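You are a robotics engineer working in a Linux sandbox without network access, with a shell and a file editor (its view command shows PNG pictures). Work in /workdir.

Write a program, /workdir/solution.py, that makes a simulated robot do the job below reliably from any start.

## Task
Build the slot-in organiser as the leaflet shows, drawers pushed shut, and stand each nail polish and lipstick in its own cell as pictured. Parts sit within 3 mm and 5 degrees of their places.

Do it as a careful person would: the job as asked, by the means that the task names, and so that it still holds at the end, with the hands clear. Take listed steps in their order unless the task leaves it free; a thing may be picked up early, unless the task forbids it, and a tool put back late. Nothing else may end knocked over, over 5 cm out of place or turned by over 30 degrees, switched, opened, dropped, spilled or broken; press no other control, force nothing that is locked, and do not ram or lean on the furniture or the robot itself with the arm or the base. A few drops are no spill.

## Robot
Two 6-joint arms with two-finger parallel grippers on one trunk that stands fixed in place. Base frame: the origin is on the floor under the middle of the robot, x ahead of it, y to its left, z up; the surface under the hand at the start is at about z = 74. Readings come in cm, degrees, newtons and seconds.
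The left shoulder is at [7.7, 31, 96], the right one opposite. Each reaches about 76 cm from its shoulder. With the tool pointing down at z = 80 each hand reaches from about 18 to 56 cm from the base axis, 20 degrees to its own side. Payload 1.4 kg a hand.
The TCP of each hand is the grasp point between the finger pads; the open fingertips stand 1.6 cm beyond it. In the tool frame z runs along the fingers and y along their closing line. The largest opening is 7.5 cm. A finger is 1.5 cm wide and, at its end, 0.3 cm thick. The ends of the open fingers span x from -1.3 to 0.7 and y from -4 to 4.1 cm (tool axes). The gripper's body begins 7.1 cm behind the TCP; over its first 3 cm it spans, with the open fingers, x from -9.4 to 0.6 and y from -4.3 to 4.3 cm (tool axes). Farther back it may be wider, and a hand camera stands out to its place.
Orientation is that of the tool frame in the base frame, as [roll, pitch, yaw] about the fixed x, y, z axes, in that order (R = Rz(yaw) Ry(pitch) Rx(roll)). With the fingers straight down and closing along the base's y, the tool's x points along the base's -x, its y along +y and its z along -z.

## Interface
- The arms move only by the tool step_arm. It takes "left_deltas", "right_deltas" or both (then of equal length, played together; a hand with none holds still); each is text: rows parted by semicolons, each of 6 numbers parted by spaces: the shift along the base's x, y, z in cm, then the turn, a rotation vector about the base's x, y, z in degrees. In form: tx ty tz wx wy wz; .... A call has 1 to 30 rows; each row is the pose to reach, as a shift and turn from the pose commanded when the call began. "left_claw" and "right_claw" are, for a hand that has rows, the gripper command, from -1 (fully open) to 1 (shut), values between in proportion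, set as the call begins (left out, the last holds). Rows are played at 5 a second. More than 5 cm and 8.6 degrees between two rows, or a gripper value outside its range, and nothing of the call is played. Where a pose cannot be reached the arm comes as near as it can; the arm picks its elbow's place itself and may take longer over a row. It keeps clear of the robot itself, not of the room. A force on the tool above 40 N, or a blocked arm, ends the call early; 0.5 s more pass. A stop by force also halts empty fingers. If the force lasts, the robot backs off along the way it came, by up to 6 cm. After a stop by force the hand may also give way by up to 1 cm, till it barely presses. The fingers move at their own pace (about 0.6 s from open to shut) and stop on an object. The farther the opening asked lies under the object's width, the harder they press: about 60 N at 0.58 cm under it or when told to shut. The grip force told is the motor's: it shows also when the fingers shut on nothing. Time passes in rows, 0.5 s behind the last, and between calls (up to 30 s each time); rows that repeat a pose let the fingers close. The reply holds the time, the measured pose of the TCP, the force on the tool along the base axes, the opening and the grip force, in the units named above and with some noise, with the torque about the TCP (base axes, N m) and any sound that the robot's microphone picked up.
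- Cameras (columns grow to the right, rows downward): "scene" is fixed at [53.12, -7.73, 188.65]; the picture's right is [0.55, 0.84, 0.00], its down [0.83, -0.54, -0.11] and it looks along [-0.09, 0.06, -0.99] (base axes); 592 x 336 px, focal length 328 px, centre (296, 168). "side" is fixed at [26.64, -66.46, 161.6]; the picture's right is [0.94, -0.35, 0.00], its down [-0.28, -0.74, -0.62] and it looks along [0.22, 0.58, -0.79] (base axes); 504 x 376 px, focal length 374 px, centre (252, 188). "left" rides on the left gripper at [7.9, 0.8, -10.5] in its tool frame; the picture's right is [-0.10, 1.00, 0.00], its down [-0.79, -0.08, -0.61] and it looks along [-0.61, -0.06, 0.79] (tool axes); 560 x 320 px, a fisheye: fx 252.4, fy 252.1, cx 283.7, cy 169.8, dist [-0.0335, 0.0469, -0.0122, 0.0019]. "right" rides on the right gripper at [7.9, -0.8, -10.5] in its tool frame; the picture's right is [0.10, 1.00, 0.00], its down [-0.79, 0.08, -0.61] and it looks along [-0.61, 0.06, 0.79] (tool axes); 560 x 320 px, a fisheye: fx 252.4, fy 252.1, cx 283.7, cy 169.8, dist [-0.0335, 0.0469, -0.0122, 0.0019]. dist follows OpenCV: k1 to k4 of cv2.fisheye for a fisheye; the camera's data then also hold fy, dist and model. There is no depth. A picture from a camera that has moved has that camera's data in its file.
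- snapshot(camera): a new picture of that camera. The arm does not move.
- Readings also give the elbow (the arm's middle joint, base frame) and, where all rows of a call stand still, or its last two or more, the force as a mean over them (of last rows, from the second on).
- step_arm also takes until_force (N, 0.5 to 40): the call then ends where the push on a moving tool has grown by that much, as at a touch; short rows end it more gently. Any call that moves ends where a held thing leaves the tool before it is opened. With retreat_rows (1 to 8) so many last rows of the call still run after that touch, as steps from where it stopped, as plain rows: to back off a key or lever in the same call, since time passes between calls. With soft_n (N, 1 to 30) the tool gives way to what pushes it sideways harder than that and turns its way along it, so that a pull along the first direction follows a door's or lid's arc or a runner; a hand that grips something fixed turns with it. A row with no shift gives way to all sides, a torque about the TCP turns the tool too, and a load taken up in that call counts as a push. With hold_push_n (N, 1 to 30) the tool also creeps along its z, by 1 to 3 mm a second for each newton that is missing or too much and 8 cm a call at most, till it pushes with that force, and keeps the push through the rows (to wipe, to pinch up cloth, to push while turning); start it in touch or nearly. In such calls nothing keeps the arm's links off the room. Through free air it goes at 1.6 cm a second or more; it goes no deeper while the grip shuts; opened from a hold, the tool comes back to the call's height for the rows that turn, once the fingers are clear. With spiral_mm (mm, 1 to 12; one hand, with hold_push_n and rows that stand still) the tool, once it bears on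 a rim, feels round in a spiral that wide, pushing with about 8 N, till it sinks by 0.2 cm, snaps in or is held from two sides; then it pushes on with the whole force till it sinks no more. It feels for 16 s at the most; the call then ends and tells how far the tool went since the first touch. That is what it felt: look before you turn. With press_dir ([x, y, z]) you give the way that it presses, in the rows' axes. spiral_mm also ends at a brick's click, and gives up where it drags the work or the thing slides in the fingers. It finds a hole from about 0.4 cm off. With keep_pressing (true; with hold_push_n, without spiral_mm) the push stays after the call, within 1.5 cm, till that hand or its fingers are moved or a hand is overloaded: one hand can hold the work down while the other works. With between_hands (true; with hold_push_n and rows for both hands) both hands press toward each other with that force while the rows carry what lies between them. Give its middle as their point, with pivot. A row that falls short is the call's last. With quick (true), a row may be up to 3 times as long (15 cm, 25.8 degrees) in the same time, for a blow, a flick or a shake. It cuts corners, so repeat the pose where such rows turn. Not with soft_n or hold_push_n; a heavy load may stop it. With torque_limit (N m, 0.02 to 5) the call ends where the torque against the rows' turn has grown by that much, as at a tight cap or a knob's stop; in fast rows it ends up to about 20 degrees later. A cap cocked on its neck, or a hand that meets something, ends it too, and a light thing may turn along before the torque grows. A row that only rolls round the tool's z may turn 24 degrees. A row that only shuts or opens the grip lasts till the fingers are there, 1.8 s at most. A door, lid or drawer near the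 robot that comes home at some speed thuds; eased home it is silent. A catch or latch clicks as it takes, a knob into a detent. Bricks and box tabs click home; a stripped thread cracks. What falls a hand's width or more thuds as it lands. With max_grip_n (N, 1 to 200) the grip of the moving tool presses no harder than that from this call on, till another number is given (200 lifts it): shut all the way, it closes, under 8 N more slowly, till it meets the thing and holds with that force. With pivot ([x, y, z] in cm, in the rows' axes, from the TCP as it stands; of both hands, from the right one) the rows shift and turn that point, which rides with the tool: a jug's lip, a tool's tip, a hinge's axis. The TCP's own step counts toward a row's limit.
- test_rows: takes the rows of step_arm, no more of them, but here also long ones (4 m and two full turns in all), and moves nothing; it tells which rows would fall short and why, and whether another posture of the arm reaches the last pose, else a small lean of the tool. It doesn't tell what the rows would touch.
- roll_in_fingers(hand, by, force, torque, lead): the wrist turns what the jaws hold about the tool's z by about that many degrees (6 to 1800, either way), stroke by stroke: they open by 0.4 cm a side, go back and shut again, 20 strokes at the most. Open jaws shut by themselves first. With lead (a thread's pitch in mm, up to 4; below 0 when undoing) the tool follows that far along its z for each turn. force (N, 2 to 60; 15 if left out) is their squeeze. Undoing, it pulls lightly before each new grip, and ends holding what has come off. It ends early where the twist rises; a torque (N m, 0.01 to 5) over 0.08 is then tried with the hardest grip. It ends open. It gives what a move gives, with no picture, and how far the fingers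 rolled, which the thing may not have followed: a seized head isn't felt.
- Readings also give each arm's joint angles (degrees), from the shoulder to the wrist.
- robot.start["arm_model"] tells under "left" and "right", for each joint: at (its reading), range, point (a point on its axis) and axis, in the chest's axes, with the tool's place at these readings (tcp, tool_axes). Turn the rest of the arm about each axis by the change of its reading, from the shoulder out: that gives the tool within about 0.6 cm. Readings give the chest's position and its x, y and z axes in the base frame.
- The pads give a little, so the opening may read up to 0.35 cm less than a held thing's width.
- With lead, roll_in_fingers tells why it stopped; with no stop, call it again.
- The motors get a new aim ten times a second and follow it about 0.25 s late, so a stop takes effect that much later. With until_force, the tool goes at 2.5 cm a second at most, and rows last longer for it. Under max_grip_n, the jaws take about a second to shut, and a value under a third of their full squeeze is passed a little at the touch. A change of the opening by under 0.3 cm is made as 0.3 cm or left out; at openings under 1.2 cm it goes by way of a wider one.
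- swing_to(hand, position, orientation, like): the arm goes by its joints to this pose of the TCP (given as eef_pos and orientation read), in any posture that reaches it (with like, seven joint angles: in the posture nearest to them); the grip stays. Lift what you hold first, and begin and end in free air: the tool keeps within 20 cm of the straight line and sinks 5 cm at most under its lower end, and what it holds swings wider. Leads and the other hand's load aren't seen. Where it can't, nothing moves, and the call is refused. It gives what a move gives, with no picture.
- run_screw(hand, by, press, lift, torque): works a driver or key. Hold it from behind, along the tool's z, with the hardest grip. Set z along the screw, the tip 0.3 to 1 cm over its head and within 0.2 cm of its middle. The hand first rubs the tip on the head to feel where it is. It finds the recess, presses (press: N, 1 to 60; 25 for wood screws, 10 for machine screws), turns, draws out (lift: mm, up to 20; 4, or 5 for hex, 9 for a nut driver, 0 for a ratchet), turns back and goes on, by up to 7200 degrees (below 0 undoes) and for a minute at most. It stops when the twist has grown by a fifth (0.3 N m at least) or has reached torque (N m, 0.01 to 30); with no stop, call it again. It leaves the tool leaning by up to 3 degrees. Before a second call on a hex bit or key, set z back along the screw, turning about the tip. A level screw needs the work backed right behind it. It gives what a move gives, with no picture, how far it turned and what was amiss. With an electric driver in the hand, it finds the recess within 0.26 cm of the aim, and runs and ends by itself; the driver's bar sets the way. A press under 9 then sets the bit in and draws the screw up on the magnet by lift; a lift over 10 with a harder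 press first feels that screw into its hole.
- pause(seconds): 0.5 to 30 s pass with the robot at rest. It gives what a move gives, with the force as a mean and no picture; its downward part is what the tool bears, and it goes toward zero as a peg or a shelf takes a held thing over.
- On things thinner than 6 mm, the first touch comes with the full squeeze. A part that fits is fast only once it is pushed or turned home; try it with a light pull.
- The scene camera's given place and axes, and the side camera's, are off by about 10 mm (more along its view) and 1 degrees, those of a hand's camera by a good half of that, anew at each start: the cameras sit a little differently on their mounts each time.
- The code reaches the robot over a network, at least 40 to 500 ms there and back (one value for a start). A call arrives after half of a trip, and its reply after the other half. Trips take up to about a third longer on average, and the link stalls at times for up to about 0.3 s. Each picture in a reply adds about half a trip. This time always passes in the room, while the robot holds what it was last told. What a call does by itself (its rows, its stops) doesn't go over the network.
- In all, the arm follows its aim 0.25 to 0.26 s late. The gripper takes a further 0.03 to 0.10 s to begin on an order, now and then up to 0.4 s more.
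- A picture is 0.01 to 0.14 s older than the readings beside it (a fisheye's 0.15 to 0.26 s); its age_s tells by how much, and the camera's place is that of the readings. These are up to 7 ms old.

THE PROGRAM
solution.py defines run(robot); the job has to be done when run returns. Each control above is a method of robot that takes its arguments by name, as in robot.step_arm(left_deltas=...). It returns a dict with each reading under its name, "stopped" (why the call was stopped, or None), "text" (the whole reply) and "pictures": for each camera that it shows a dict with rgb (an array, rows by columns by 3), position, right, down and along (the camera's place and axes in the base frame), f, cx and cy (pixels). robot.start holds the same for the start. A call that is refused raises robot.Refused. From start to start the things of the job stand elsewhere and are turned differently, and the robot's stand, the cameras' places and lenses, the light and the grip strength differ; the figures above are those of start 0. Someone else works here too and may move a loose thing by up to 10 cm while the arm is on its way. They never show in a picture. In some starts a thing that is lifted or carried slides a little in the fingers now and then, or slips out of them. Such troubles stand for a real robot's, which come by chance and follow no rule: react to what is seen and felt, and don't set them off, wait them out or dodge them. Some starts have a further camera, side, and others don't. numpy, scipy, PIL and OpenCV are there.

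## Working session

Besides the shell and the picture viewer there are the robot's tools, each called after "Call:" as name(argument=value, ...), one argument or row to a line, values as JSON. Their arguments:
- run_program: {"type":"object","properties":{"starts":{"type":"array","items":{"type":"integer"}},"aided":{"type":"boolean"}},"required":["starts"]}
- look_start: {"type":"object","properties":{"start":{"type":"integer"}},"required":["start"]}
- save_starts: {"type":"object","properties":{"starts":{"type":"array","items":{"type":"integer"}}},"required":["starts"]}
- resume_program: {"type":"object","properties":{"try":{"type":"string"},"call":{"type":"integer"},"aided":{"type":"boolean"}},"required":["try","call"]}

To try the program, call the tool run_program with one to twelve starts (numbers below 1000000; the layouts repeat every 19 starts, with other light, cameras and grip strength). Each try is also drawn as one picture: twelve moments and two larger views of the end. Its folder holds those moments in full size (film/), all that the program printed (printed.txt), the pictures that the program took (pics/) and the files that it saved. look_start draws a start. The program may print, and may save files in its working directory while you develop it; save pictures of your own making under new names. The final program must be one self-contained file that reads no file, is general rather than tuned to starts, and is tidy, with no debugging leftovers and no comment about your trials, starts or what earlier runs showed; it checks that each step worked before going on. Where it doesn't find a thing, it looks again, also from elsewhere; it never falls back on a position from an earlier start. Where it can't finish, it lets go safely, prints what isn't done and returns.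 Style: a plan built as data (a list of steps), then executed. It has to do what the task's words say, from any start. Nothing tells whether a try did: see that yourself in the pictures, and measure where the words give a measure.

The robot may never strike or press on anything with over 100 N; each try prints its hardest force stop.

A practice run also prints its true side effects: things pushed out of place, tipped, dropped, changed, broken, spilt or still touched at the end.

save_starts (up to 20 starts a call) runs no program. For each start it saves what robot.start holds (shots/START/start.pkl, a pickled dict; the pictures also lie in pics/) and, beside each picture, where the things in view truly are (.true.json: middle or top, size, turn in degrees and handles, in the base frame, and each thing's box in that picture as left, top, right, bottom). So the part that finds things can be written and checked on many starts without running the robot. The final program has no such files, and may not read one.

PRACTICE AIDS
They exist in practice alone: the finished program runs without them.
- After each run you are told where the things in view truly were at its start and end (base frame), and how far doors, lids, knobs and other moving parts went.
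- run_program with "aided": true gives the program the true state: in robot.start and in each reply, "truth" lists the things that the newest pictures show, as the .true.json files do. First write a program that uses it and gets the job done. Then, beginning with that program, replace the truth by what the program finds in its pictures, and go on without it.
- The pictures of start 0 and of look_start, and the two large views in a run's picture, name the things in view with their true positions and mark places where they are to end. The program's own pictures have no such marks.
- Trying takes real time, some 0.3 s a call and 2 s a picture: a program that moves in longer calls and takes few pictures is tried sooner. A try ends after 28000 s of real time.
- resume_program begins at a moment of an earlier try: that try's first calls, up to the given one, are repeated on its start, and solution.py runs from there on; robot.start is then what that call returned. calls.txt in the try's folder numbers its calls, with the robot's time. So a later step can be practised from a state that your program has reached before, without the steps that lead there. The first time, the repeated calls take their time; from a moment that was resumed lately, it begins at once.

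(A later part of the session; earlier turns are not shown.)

```bash
cd /workdir; cmp solution.py /tmp/final_c24a.py && echo same; diff -r src /tmp/src_c24 && echo srcsame; cat src/30_shapes.py; cat src/85_steps.py
```

```text
same
srcsame
# ----------------------------------------------------------------------------------------------
# Shapes of the parts. Each part's origin is the middle of its underside; x runs along it.
# ----------------------------------------------------------------------------------------------


# Kinds of edge: against whatever lies behind, round a face that is brighter than what adjoins it, round a black cap.
OUTER, BRIGHT, CAP = range(3)


def box(x0, x1, y0, y1, z0, z1):
    return np.array([[min(x0, x1), min(y0, y1), min(z0, z1)], [max(x0, x1), max(y0, y1), max(z0, z1)]], float)


def slab(length, width, z0, z1, x=0.0, y=0.0):
    return box(x - length / 2, x + length / 2, y - width / 2, y + width / 2, z0, z1)


def corners(b):
    return np.array(list(itertools.product(*b.T)))


class Solid:
    """Boxes with boxes cut out of them; knows its outer edges as short pieces, and what it hides."""

    def __init__(self, material, boxes, cuts=(), rounded=0.0, plain=(), spacing=0.25):
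        self.material, self.cuts = material, cuts
        self.skin = np.vstack([corners(b) for b in boxes])
        every = np.array(list(boxes) + list(cuts))
        grid = [np.unique(every[:, :, a].round(4)) for a in range(3)]
        middles = np.stack(np.meshgrid(*[(g[1:] + g[:-1]) / 2 for g in grid], indexing="ij"), -1)
        full = np.zeros(middles.shape[:3], bool)
        for index, b in enumerate(every):
            full[((middles > b[0]) & (middles < b[1])).all(-1)] = index < len(boxes)
        self.boxes = np.array(list(self._merged(grid, full)) + list(plain))
        self.hull = np.array([self.boxes[:, 0].min(0), self.boxes[:, 1].max(0)])
        pieces = np.concatenate(list(self._edges(grid, np.pad(full, 1), spacing)))
        for b in boxes if rounded else ():
            off = np.abs(np.abs(pieces[:, :2] - b[:, :2].mean(0)) - (b[1, :2] - b[0, :2]) / 2)
            level = (pieces[:, 2] > b[0, 2] - 1e-3) & (pieces[:, 2] < b[1, 2] + 1e-3)
            pieces = pieces[~((off < rounded).all(1) & level)]
        if material == "dark":
            pieces = pieces[(np.abs(pieces[:, :2]) > self.hull[1, :2] - 0.01).any(1)]
        self.pieces = pieces

    @staticmethod
    def _merged(grid, full):
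        left = full.copy()
        while left.any():
            low = np.argwhere(left)[0]
            high = low + 1
            for a in range(3):
                while high[a] < full.shape[a]:
                    wider = high + (np.arange(3) == a)
                    if not full[tuple(map(slice, low, wider))].all():
                        break
                    high = wider
            left[tuple(map(slice, low, high))] = False
            yield [[grid[a][low[a]] for a in range(3)], [grid[a][high[a]] for a in range(3)]]

    @staticmethod
    def _edges(grid, full, spacing):
        axes = np.eye(3)
        for a, b, c in ((0, 1, 2), (1, 2, 0), (2, 0, 1)):
            cells = full.transpose(a, b, c)
            for j, k, db, dc in itertools.product(range(len(grid[b])), range(len(grid[c])), (0, 1), (0, 1)):
                round_line = cells[1:-1, j:j + 2, k:k + 2]
                runs, _ = ndimage.label((round_line.sum((1, 2)) == 1) & round_line[:, db, dc])
                for (run,) in ndimage.find_objects(runs):
                    start, end = grid[a][run.start], grid[a][run.stop]
                    count = max(1, round((end - start - 0.2) / spacing))
                    along = start + 0.1 + (np.arange(count) + 0.5) / count * (end - start - 0.2)
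                    points = along[:, None] * axes[a] + grid[b][j] * axes[b] + grid[c][k] * axes[c]
                    rest = np.r_[axes[a], (1 - 2 * db) * axes[b], (1 - 2 * dc) * axes[c]]
                    yield np.c_[points, np.tile(rest, (count, 1))]

    def outline(self, eye):
        """Edge pieces facing the eye: points, directions, outward directions, ways into the brighter face, kinds."""
        p, t, n1, n2 = np.split(self.pieces, 4, axis=1)
        sight = unit(eye - p)
        c1, c2 = (n1 * sight).sum(1), (n2 * sight).sum(1)
        first = np.where((c1 > 0) & (c2 > 0), n1[:, 2] + 0.1 * c1 > n2[:, 2] + 0.1 * c2, c1 > c2)
        inward = -np.where(first[:, None], n2, n1)
        crease = (c1 > 0) & (c2 > 0)
        keep = (np.maximum(c1, c2) > 0) & ~(crease & (np.abs(t[:, 2]) > 0.5) & (np.minimum(c1, c2) < 0.15))
        keep &= ~crease | (self.material != "dark")
        bright = crease | (self.material in ("white", "rose")) & (np.where(first, n1[:, 2], n2[:, 2]) > 0.5)
        return p[keep], t[keep], (n1 + n2)[keep], inward[keep], np.where(bright, BRIGHT, OUTER)[keep]

    def hides(self, eye, points):
        """Which points lie behind the part as seen from the eye (all in the part's axes)."""
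        way = points - eye
        way = 1 / np.where(np.abs(way) < 1e-9, 1e-9, way)
        hidden = self._hit(self.hull[None], eye, way)
        if hidden.any():
            hidden[hidden] = self._hit(self.boxes, eye, way[hidden])
        return hidden

    @staticmethod
    def _hit(boxes, eye, reciprocal):
        a = (boxes[None, :, 0] - eye) * reciprocal[:, None]
        b = (boxes[None, :, 1] - eye) * reciprocal[:, None]
        enter, leave = np.minimum(a, b).max(-1), np.maximum(a, b).min(-1)
        return ((enter < leave) & (enter < 1) & (leave > 0)).any(1)


class Round:
    """A stack of upright cylinders, each given as (radius, z from, z to, whether it has the part's colour), on a
    foot of its own radius."""

    def __init__(self, material, foot, *drums):
        self.material, self.foot, self.drums = material, foot, drums
        self.boxes = np.array([slab(2 * r, 2 * r, z0, z1) for r, z0, z1, _ in drums])
        self.hull = np.array([self.boxes[:, 0].min(0), self.boxes[:, 1].max(0)])
        radius, z0, z1, _ = drums[0]
        self.skin = np.array([(radius * math.cos(a), radius * math.sin(a), z)
                              for a in np.arange(12) * math.pi / 6 for z in (z0, z1)])

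    def outline(self, eye):
        """As for a solid: the two flanks of each cylinder, the rim of its top and the near rim of the foot.
        The near rim of a black cap does not show."""
        pieces, bearing, far = [], math.atan2(eye[1], eye[0]), math.hypot(eye[0], eye[1])
        for radius, z0, z1, coloured in self.drums:
            seen = math.acos(min(1.0, radius / max(far, 1e-6)))
            for angle in (bearing - seen, bearing + seen) if seen else ():
                out = np.array([math.cos(angle), math.sin(angle), 0])
                pieces += [np.r_[radius * out + z * UP, UP, out, -out, not coloured]
                           for z in np.arange(z0 + 0.15, z1 - 0.1, 0.2)]
            for angle in np.arange(0, 2 * math.pi, 0.2 / radius):
                out = np.array([math.cos(angle), math.sin(angle), 0])
                near = bool(abs(wrap((angle - bearing) / RAD)) * RAD < seen)
                top, foot = (radius * out + z1 * UP, out + UP), (self.foot * out + 0.05 * UP, out - UP)
                for point, way in [top] * (coloured or not near) + [foot] * (coloured and near):
                    pieces.append(np.r_[point, np.cross(UP, out), way, -out, not coloured])
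        pieces = np.array(pieces).reshape(-1, 13)
        return (*np.split(pieces[:, :12], 4, axis=1), np.where(pieces[:, 12], CAP, OUTER))

    def hides(self, eye, points):
        """As for a solid; the rounded foot hides nothing."""
        way, hidden = points - eye, np.zeros(len(points), bool)
        a, b = (way[:, :2] ** 2).sum(1) + 1e-12, way[:, :2] @ eye[:2]
        rise = np.where(np.abs(way[:, 2]) < 1e-9, 1e-9, way[:, 2])
        for radius, z0, z1, _ in self.drums:
            z0 = max(z0, 1.0)
            root = np.sqrt(np.maximum(b * b - a * (eye[:2] @ eye[:2] - radius**2), 0))
            low, high = (z0 - eye[2]) / rise, (z1 - eye[2]) / rise
            enter = np.maximum((-b - root) / a, np.minimum(low, high))
            leave = np.minimum((-b + root) / a, np.maximum(low, high))
            hidden |= (enter < leave) & (enter < 1) & (leave > 0)
        return hidden


BASE_TOP, GROOVE_FLOOR, GROOVE_X, GROOVE_Y, SIDE_Y, SLOT = 1.6, 0.8, 8.9, 3.7, 0.1, 0.65
DECK_FLOOR, DECK_TOP, CELL_X, NOTCH = 1.0, 3.4, 4.4, 0.46


def grooves(z0, z1):
    return [slab(20.26, SLOT, z0, z1, y=GROOVE_Y)] + [slab(SLOT, 9.86, z0, z1, s * GROOVE_X, SIDE_Y) for s in (-1, 1)]


BASE = Solid("wood", [slab(21.4, 11.6, 0, BASE_TOP)], grooves(GROOVE_FLOOR, BASE_TOP), 0.5,
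             plain=[box(-0.2, 0.2, -4.6, 3.2, BASE_TOP, 2.0)])
DECK = Solid("wood", [slab(21.4, 11.6, 0, DECK_FLOOR), slab(18.8, 9.4, DECK_FLOOR, DECK_TOP)],
             [slab(17.2, 7.8, DECK_FLOOR, DECK_TOP), slab(17.8, NOTCH, DECK_FLOOR, DECK_TOP)]
             + [slab(NOTCH, 8.4, DECK_FLOOR, DECK_TOP, i * CELL_X) for i in (-1, 0, 1)], 0.5)
BUILT = Solid("wood", [slab(21.4, 11.6, 0, BASE_TOP), slab(21.4, 11.6, 6.2, 7.2), slab(18.8, 9.4, 7.2, 9.6)],
              [slab(17.2, 7.8, 7.2, 9.6)], 0.5)
BACK = Solid("white", [slab(20.2, 0.6, 0, 6)], [slab(SLOT, 0.6, 3, 6, s * GROOVE_X) for s in (-1, 1)])
SIDE = Solid("white", [slab(9.8, 0.6, 0, 6)], [slab(SLOT, 0.6, 0, 3, GROOVE_Y - SIDE_Y)])
LONG = Solid("white", [slab(17.7, 0.4, 0, 3)], [slab(NOTCH, 0.4, 1.5, 3, i * CELL_X) for i in (-1, 0, 1)])
SHORT = Solid("white", [slab(8.3, 0.4, 0, 3)], [slab(NOTCH, 0.4, 0, 1.5)])
DRAWER = Solid("rose", [box(-4.1, 4.1, -3.32, 4.9, 0, 4.4)], [box(-3.8, 3.8, -3.02, 4.6, 0.3, 4.4)], 0.15,
               plain=[box(-0.7, 0.7, -4.9, -3.32, 1.5, 2.9)])
POLISH, LIPSTICK = [1.35, (1.53, 0, 3.3, True), (0.73, 4.5, 8.0, False)], [1.02, (1.09, 0, 7.4, True)]
BAND = 2.5

# The rack is a tray with a rail for each flat part: the part's shape and its place along and across the tray.
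TRAY_FLOOR, RAIL = 0.5, 0.8
RAILS = {"back panel": (BACK, 0, 12.25), "left side": (SIDE, -6.3, 7.85), "right side": (SIDE, 6.3, 7.85),
         "long divider": (LONG, 0, 3.45), "left divider": (SHORT, -6, -0.75), "right divider": (SHORT, 6, -0.75),
         "middle divider": (SHORT, 0, -4.95)}


def tray(rails=()):
    ribs = [slab(1.2 * shape.hull[1, 0], 0.3, TRAY_FLOOR, TRAY_FLOOR + RAIL, x, y + side * (shape.hull[1, 1] + 0.25))
            for shape, x, y in rails for side in (-1, 1)]
    return Solid("dark", [slab(26, 32, 0, 1)], [slab(25.2, 31.2, TRAY_FLOOR, 1)], 1.5, ribs, 0.5)


TRAY, RACK = tray(), tray(RAILS.values())

# The cells as the leaflet shows them from above, knobs at the bottom: the back row and the front row, from the left.
POLISHES = [colour + " polish" for colour in ("teal", "yellow", "blue", "green")]
LIPSTICKS = [colour + " lipstick" for colour in ("red", "pink", "purple", "orange")]
DRAWERS = ["first drawer", "second drawer"]
SHAPES = {"rack": RACK, "tray": TRAY, "deck": DECK, "base": BASE, **{name: DRAWER for name in DRAWERS},
          **{name: rail[0] for name, rail in RAILS.items()},
          **{name: Round(name.split()[0], *POLISH) for name in POLISHES},
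          **{name: Round(name.split()[0], *LIPSTICK) for name in LIPSTICKS}}

# Where each part belongs: the part that carries it, and its pose on that part.
DECK_GROOVE, CELL_Y, CELLS = 0.6, 2.05, (-6.55, -2.2, 2.2, 6.55)
PLACES = {"back panel": ("base", flat(0, GROOVE_Y, GROOVE_FLOOR, 0)),
          "left side": ("base", flat(-GROOVE_X, SIDE_Y, GROOVE_FLOOR, 90)),
          "right side": ("base", flat(GROOVE_X, SIDE_Y, GROOVE_FLOOR, 90)),
          "deck": ("base", shift(z=GROOVE_FLOOR + 6 - DECK_GROOVE)),
          "first drawer": ("base", shift(-4.39, -1.5, BASE_TOP)),
          "second drawer": ("base", shift(4.39, -1.5, BASE_TOP)),
          "long divider": ("deck", shift(z=DECK_FLOOR)),
          "left divider": ("deck", flat(-CELL_X, 0, DECK_FLOOR, 90)),
          "right divider": ("deck", flat(CELL_X, 0, DECK_FLOOR, 90)),
          "middle divider": ("deck", flat(0, 0, DECK_FLOOR, 90)),
          **{name: ("deck", shift(x, CELL_Y, DECK_FLOOR)) for name, x in zip(POLISHES, CELLS)},
          **{name: ("deck", shift(x, -CELL_Y, DECK_FLOOR)) for name, x in zip(LIPSTICKS, CELLS)}}




# ----------------------------------------------------------------------------------------------
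# The steps of the job
# ----------------------------------------------------------------------------------------------

# Room for the organiser, and in front of it for the drawers to go in.
WORK_ROOM = np.array([(x, y, 2, 3.0) for x in np.linspace(-10, 10, 7) for y in np.linspace(-15, 5, 7)])
RUN_IN = np.array([(x, y, 3, 1.5) for x in np.linspace(-7, 7, 8) for y in np.linspace(-14.3, -7, 5)])

# Ways to set the shut fingertips before a drawer's knob, and their costs.
AT_KNOB, KNOB_COSTS = map(np.array, zip(*[
    (grasp(shift(0, -5.2, 2.0), yaw, lean, -slant if yaw else slant), (lean / 18) ** 2 + (max(0, 22 - slant) / 5) ** 2)
    for yaw, lean, slant in itertools.product((0, 180), range(-30, 31, 10), (10, 16, 22, 28, 34))]))

# How far the lower corners of a part may be seen from their places, along x and y and upward, and a bottle from its own.
LEEWAY = {**{shape: (0.35, 0.4, 0.3) for shape in (BACK, SIDE, DECK, LONG, SHORT)}, DRAWER: (0.6, 1, 0.6)}
OFF_CENTRE = 0.23


def carrying(world, racks, sites, course_of, margin):
    """The cost of carrying the remaining parts to their places, for each place of the rack and of the organiser."""
    costs = np.zeros((len(racks), len(sites)))
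    for name in ["deck", *RAILS, *DRAWERS]:
        thing, by_arm = world[name], []
        if thing.rides_on(world["base"]):
            continue
        starts = racks @ thing.at if thing.on is world["rack"] else thing.T[None]
        for arm in world.arms:
            take = taking(arm, thing.ways, starts, margin).min((1, 3)) + thing.ways.costs
            give = giving(arm, thing.ways, sites @ place_on_base(name), course_of(thing.shape), margin).min(1)
            by_arm.append(((np.minimum(take, 10) if name in DRAWERS or thing.upset else take)[:, None] + give).min(-1))
        costs += np.minimum(*by_arm) / 2
        if name in DRAWERS:
            tips = (sites @ place_on_base(name) @ shift(y=-4.7))[:, None] @ AT_KNOB
            costs += np.min([strain(arm, tips, margin=margin) + KNOB_COSTS for arm in world.arms], (0, 2)) / 2
    return costs


def free_sites(world, racks):
    """Places for the organiser beside the trays, with their costs; a base without a free groove stays where it is."""
    base = world["base"]
    if world["right side"].on is base:
        return base.T[None], np.zeros(1)
    sites = np.array([base.T] + [flat(x, y, TABLE, yaw) for x in np.arange(33, 52, 1.5) for y in range(-28, 13, 2)
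                                 for yaw in range(-135, -44, 15)])
    rim = np.array([(x, y, 0.5, 0.1) for x in np.linspace(-10.7, 10.7, 7) for y in np.linspace(-5.8, 5.8, 4)])
    points = np.array([moved(T, rim) for T in sites])
    blocks = [(T, RACK.hull) for T in racks[[1, -1]]]
    blocks += [(other.T, other.shape.hull) for other in world.trays() + world.fixtures]
    gap = np.min([gaps_to_boxes(points.reshape(-1, 4), T, hull[None]).reshape(len(sites), -1).min(1) for T, hull in blocks], 0)
< truncated lines 270-310 >
...g_way) for via in vias for long_way in (False, True)[:len(vias)]]
        rooms = [world.room(shift(z=0.2) @ path, thing.balls + (0, 0, 0.5, 0), fixed) for path in paths]
        paths = [path for path, room in zip(paths, rooms) if room.min() > min(0.6, room[0] - 0.2, room[-1] - 0.2)]
        paths.sort(key=functools.partial(path_cost, world, thing))
        plans = (drags(world, thing, path, True) for path in paths[:6])
        plan = next((plan for cost, plan in plans if np.isfinite(cost)), None)
        if not plan:
            raise NoWay(f"the {thing.name} cannot be dragged to its place")
        drag(world, thing, *plan[0], pull)
    raise Failed(f"the {thing.name} does not follow the hand")


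def set_base(world, base):
    """Drags the base to the site, and clears the room round it. If there is no way to, another site is chosen."""
    x, y = world.site[:2, 3]
    vias = [None, base.T[:2, 3]] + [(x + dx, y + dy) for dx in (0, 3, 7) for dy in (-5, 0, 5)]
    try:
        slide(world, base, world.site, 2.0, (1.3, 5), vias)
        world.site = base.T
        clear(world, moved(base.T, WORK_ROOM))
    except NoWay:
        world.shunned.append(world.site)
        choose_site(world)
        raise


def draw_near(world, rack):
    slide(world, rack, world.rack_near, 5.5, (1.3, 6))


def make_way(world, rack):
    """Pushes the rack back as far as it takes to get its dividers out of the drawers' way."""
    balls, parts = moved(world["base"].T, RUN_IN), [thing for thing in world.known() if thing.on is rack]
    places = [blend(rack.T, world.rack_home, share) for share in np.linspace(0, 1, 11)]
    gaps = [min(gaps_to_boxes(balls, T @ part.at, part.shape.hull[None]).min() for part in parts) for T in places]
    if gaps[0] < 1.5:
        slide(world, rack, places[np.argmax(np.minimum(gaps, 3.0))], 5.5, (1.3, 6))


def draw_near_again(world, rack):
    """Draws the rack near again if its dividers have become hard to carry to their places."""
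    parts = [thing for thing in world.known() if thing.on is rack]
    holds = [choose(world, part, seat_of(world, part), courses(part.shape), world.small()) for part in parts]
    if not all(hold and hold.cost < 12 for hold in holds):
        draw_near(world, rack)


def put_back(world, rack):
    far = apart(rack.T, world.rack_home)[0]
    if far > 3:
        slide(world, rack, blend(world.rack_home, rack.T, 1.5 / far), 5.5, (1.5, 10))


def rearrange(world):
    """Chooses the site anew and brings the base and the rack there. Tells whether either has moved."""
    before = {thing: thing.T for thing in (world["base"], world["rack"])}
    choose_site(world)
    set_base(world, world["base"])
    draw_near(world, world["rack"])
    return any(apart(thing.T, T)[0] > 1 for thing, T in before.items())


def take(world, thing):
    """Takes a thing, if it can in a grasp that also serves at its place; else looks at it closely, and then moves what
    hinders that. A base that has left its site is brought back first, while that can be done."""
    if thing.shape in (BACK, SIDE) and apart(world["base"].T, world.site)[0] > 3:
        return rearrange(world)
    carry = functools.partial(choose, world, thing, seat_of(world, thing), courses(thing.shape))
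    hold = carry() or thing not in world.small() and carry(margin=BARELY)
    if hold:
        return pick(world, thing, hold)
    if thing.spread[0] >= ROUGH[0]:
        return locate(world, thing)
    if awkward(world, thing):
        return take_up(world, thing)
    hold = carry(but=world.small())
    if hold:
        there = moved(seat_of(world, thing) @ hold.give @ hold.ways.held[hold.index], hand_balls(hold.ways.opening))
        clear(world, np.vstack([hand_at(thing.T, hold), there]), but=[thing])
    elif thing in world.small():
        park(world, thing)
    elif not rearrange(world):
        take_up(world, thing)


def stroke_choices(world, thing):
    """The lists of strokes, with the turn of a held part, that the arm can play; those with the most room first."""
    ways, seat, choices = thing.ways, seat_of(world, thing), []
    for strokes, turned in itertools.product(variants(thing.shape), ways.turns if ways is GRASPS[thing.shape] else ()):
        poses = np.array([seat @ stroke.at @ turned @ inv(thing.at) for stroke in strokes])
        cost = crowding(world, 3 * strain(thing.on, poses, margin=BARELY), poses, ways.width + 1.2, [thing]).max()
        lever = np.linalg.norm(apply(turned, thing.pivot[:3, 3])[:2] - np.array(strokes[2].spot)[:2])
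        choices.append((cost + 0.05 * lever, strokes, turned))
    choices = sorted((choice for choice in choices if np.isfinite(choice[0])), key=lambda choice: choice[0])
    return [choice[1:] for choice in choices if np.allclose(choice[2], choices[0][2])]


def dangling(thing):
    """Whether a held part has slid so far that only its very edge is between the fingers."""
    top = (corners(thing.shape.hull) @ thing.pivot[:3, 2]).max()
    return isinstance(thing.shape, Solid) and top - apply(inv(thing.at), TIP * UP) @ thing.pivot[:3, 2] < 0.5


def fetch(world, thing):
    """Gets a thing into a grasp that serves at its place. Gives the strokes and the turn to try there."""
    for _ in range(9):
        choices = thing.held and not dangling(thing) and stroke_choices(world, thing)
        if choices:
            thing.attempts += 1
            strokes, turned = choices[(thing.attempts - 1) % len(choices)]
            stubborn = thing.attempts > 4 and isinstance(thing.shape, Solid)
            return list(map(livelier, strokes)) if stubborn else strokes, turned
        if not thing.held:
            take(world, thing)
        elif thing.name in RAILS or thing.ways is not GRASPS[thing.shape]:
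            hand_over(world, thing)
        else:
            park(world, thing)
    raise Failed(f"the {thing.name} cannot be carried to its place")


def work_in(world, arm, seat, turned, stroke):
    """Plays one stroke."""
    thing, shake, push = arm.holds, np.array(stroke.shake, float), np.array(stroke.push, float)
    to_tool = turned @ inv(thing.at)
    start = inv(seat) @ arm.true(arm.aim) @ inv(to_tool)
    rows = np.arange(1, stroke.rows + 1)
    lead = stroke.rows if not shake.any() else max(4, stroke.rows // 2)
    swings = shake * np.sin(2 * math.pi * rows[:, None] / (11, 9, 5, 5, 6, 12)) * ramp(stroke.rows - rows, 0, 2)[:, None]
    poses = [blend(start, stroke.at, min(1, row / lead)) @ about(stroke.spot, swing[3:]) @ pose(swing[:3])
             for row, swing in zip(rows, swings)]
    nudges = min(0.8, 0.5 * np.linalg.norm(push)) * unit(np.diff(swings[:, :3], axis=0, prepend=0).round(3))
    world.play(arm, [arm.reading(seat @ T @ to_tool) for T in poses], seat[:3, :3] @ push,
               apply(inv(to_tool), stroke.spot), rest=1, nudges=nudges @ seat[:3, :3].T)
    spot = apply(inv(seat) @ thing.T @ inv(turned), stroke.spot)
    lag, leeway = apply(stroke.at, stroke.spot) - spot, 1.0 + np.linalg.norm(arm.sent[:3, 3] - arm.aim[:3, 3] - arm.trim)
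    if spot[2] > stroke.under or np.linalg.norm(lag) > leeway or (lag * np.sign(push)).max() > 0.9:
        raise Failed(f"the {thing.name} did not slip in")


def broadside(world, thing):
    """The direction from which a flat part shows best in its place."""
    return seat_of(world, thing)[:3, 1] if thing.name in RAILS else None


def watch(world, arm, thing, spare):
    """Brings the other hand's camera to bear on the held part and its place, if there is room for it."""
    other, across = world.other(arm), broadside(world, thing)
    points = np.vstack([top_points(thing), apply(seat_of(world, thing), corners(thing.shape.hull)[1::2] + 0.1 * UP)])
    height = (30, 40, 40, 55)[thing.attempts % 4]
    try:
        return [arm, look_from(world, [other], points, height=height, across=across, spare=spare)]
    except NoWay:
        return [arm]


def misfit(thing, T):
    """How far a part is from a pose, in units of its leeway. A bottle gets more of it with each attempt."""
    if isinstance(thing.shape, Round):
        x, y, z = apply(inv(T), thing.centre) - thing.middle
        return max(math.hypot(x, y) / (OFF_CENTRE + 0.04 * max(0, thing.attempts - 2)), z / 0.6)
    feet = corners(thing.shape.hull)[::2]
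    miss = apply(inv(T) @ thing.T, feet) - feet
    return (np.c_[np.abs(miss[:, :2]), miss[:, 2]] / LEEWAY[thing.shape]).max()


def confirm(world, eyes, thing):
    """Makes sure that a part which was let go sits in its place; looks again from elsewhere before it tells
    otherwise. For a bottle, which is easily set anew, the mean of the looks counts."""
    base, parent, at, misfits = world["base"], thing.on, thing.unchecked, []
    spread, verdict = (STANDING, np.mean) if isinstance(thing.shape, Round) else (LET_GO, min)
    for height in [None] * bool(eyes) + [55, 35]:
        if height:
            eyes = [look_from(world, world.arms, top_points(thing), height=height, across=broadside(world, thing))]
        base.spread, thing.spread = np.maximum(base.spread, STANDING), spread
        if world.look(eyes, company(world, thing, parent)).adopt().sure(thing, 10):
            misfits.append(misfit(thing, parent.T @ at))
            if verdict(misfits) <= 1:
                break
    thing.unchecked = None
    if not misfits:
        raise Lost(thing)
    if verdict(misfits) > 1:
        raise Failed(f"the {thing.name} does not sit in its place")
    thing.put(parent, thing.at if isinstance(thing.shape, Round) else at, SEATED)


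def line_up(world, eyes, thing, at):
    """Brings a held part to a pose over its place, by sight."""
    for _ in range(3):
        if dangling(thing):
            raise Failed(f"the {thing.name} has slid in the fingers")
        world.glide(thing.on, [seat_of(world, thing) @ at @ inv(thing.at)], 0.6, 2)
        behold(world, eyes, thing, world[PLACES[thing.name][0]])
        miss = offset(seat_of(world, thing) @ at, thing.T)
        if np.linalg.norm(miss[:3] * (1, 1, 0.6)) < 0.25 and np.linalg.norm(miss[3:]) < 1.5:
            break


def centre_bottle(world, eyes, thing, turned, strokes):
    """Looks at a held bottle that stands on the floor of its cell, and sets it down anew till it is in the middle."""
    arm, bias = thing.on, np.zeros(3)
    for count in range(5):
        for stroke in strokes if count else ():
            work_in(world, arm, seat_of(world, thing) @ pose(bias), turned, stroke)
        world.relax(arm)
        felt = offset(seat_of(world, thing), thing.T)[:3]
        thing.at, thing.spread = inv(arm.T) @ shift(z=-felt[2]) @ thing.T, ON_FLOOR
        if not world.look(eyes, company(world, thing, world["deck"])).adopt().sure(world["deck"]):
            raise Lost(world["deck"])
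        if np.linalg.norm(apply(inv(seat_of(world, thing)), thing.centre)[:2]) < 0.11 + 0.025 * count:
            return
        bias -= 0.7 * felt * (1, 1, 0)


def resting_at(thing, parent, at):
    """The pose on another part at which a part will rest that is let go near a pose on it."""
    now = inv(parent.T) @ thing.T
    return levelled(now, at, np.zeros(3)) if isinstance(thing.shape, Round) else now


def fit_in(world, thing):
    """Fetches a part, works it into its place and lets go of it there."""
    parent, base = world[PLACES[thing.name][0]], world["base"]
    if thing.unchecked is not None:
        return confirm(world, [], thing)
    if thing.at is None:
        locate(world, thing)
    strokes, turned = fetch(world, thing)
    arm = thing.on
    first, last = (seat_of(world, thing) @ strokes[k].at @ turned @ inv(thing.at) for k in (0, -1))
    make_room(world, arm, [first, last])
    approach(world, arm, shift(z=0.4 + way_out(thing)[2] + 3 * (thing.attempts > 1)) @ first)
    eyes, at = watch(world, arm, thing, [first, last, drawn_back(last)]), PLACES[thing.name][1] @ strokes[-1].at @ turned
    base.spread = np.maximum(base.spread, STANDING)
    behold(world, eyes, thing, parent)
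    line_up(world, eyes, thing, strokes[0].at @ turned)
    try:
        for stroke in strokes[1:]:
            work_in(world, arm, seat_of(world, thing), turned, stroke)
        base.spread = np.maximum(base.spread, STANDING)
        if isinstance(thing.shape, Round):
            centre_bottle(world, eyes, thing, turned, strokes[1:])
        elif not world.look(eyes, company(world, thing, parent)).adopt().sure(parent):
            raise Lost(parent)
        if misfit(thing, parent.T @ at) > 1:
            raise Failed(f"the {thing.name} did not go home")
    except Failed:
        if not slipped(arm):
            thing.spread = IN_HAND
            world.relax(arm)
            withdraw(world, arm)
        raise
    left_at = resting_at(thing, parent, at)
    if arm.push.any():
        world.relax(arm, kept=0.25)
    thing.unchecked = at
    let_go(world, arm, parent, left_at, LET_GO)
    confirm(world, eyes, thing)


def stand_back(world):
    for arm in world.arms:
        rest(world, arm)


def way_to_push(world, drawer):
    """The hand that pushes a drawer shut, and its pose in the drawer's axes."""
    poses = np.array([drawer.T @ shift(y=-1.5), seat_of(world, drawer)])[:, None] @ AT_KNOB
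    for margin in (SPARE, BARELY):
        costs = np.array([crowding(world, strain(arm, poses, 3, margin), poses, 0.0, [drawer]).max(0) + KNOB_COSTS
                          + [np.dot(apart(arm.T, T), (0.03, 0.01)) for T in poses[0]] for arm in world.arms])
        if np.isfinite(costs).any():
            side, index = np.unravel_index(np.argmin(costs), costs.shape)
            return world.arms[side], AT_KNOB[index]
    raise Failed(f"the knob of the {drawer.name} is out of reach")


def push_shut(world, drawer):
    """Pushes a drawer home by its knob, with the tips of the shut fingers."""
    base, (arm, tips) = world["base"], way_to_push(world, drawer)
    make_room(world, arm, [drawer.T @ shift(y=-2.5) @ tips, seat_of(world, drawer) @ tips])
    approach(world, arm, drawer.T @ shift(0, -2.5, 4) @ tips)
    base.spread, drawer.spread = np.maximum(base.spread, STANDING), RUNNING
    behold(world, [arm], base)
    world.grip(arm, 0)
    for push in (0.5, 1.2, 2.0):
        world.glide(arm, [drawer.T @ shift(y=-1.2) @ tips])
        world.look([arm], company(world, base, drawer)).adopt()
        seat = seat_of(world, drawer)
        world.move(arm, [seat @ shift(y=0.15) @ tips], 0.3, rest=4, push=push * seat[:3, 1], spot=TIP * UP)
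        drawer.at, base.spread = PLACES[drawer.name][1], np.maximum(base.spread, STANDING)
        try:
            behold(world, [arm], base)
        finally:
            gap = max(0.0, -offset(seat_of(world, drawer), arm.T @ inv(tips))[1])
            world.move(arm, [seat @ shift(0, -2.5 - gap, 1) @ tips], 0.6)
        drawer.put(base, PLACES[drawer.name][1] @ shift(y=-gap), SEATED)
        if gap < 0.15:
            return rest(world, arm)
    raise Failed(f"the {drawer.name} does not shut")
```

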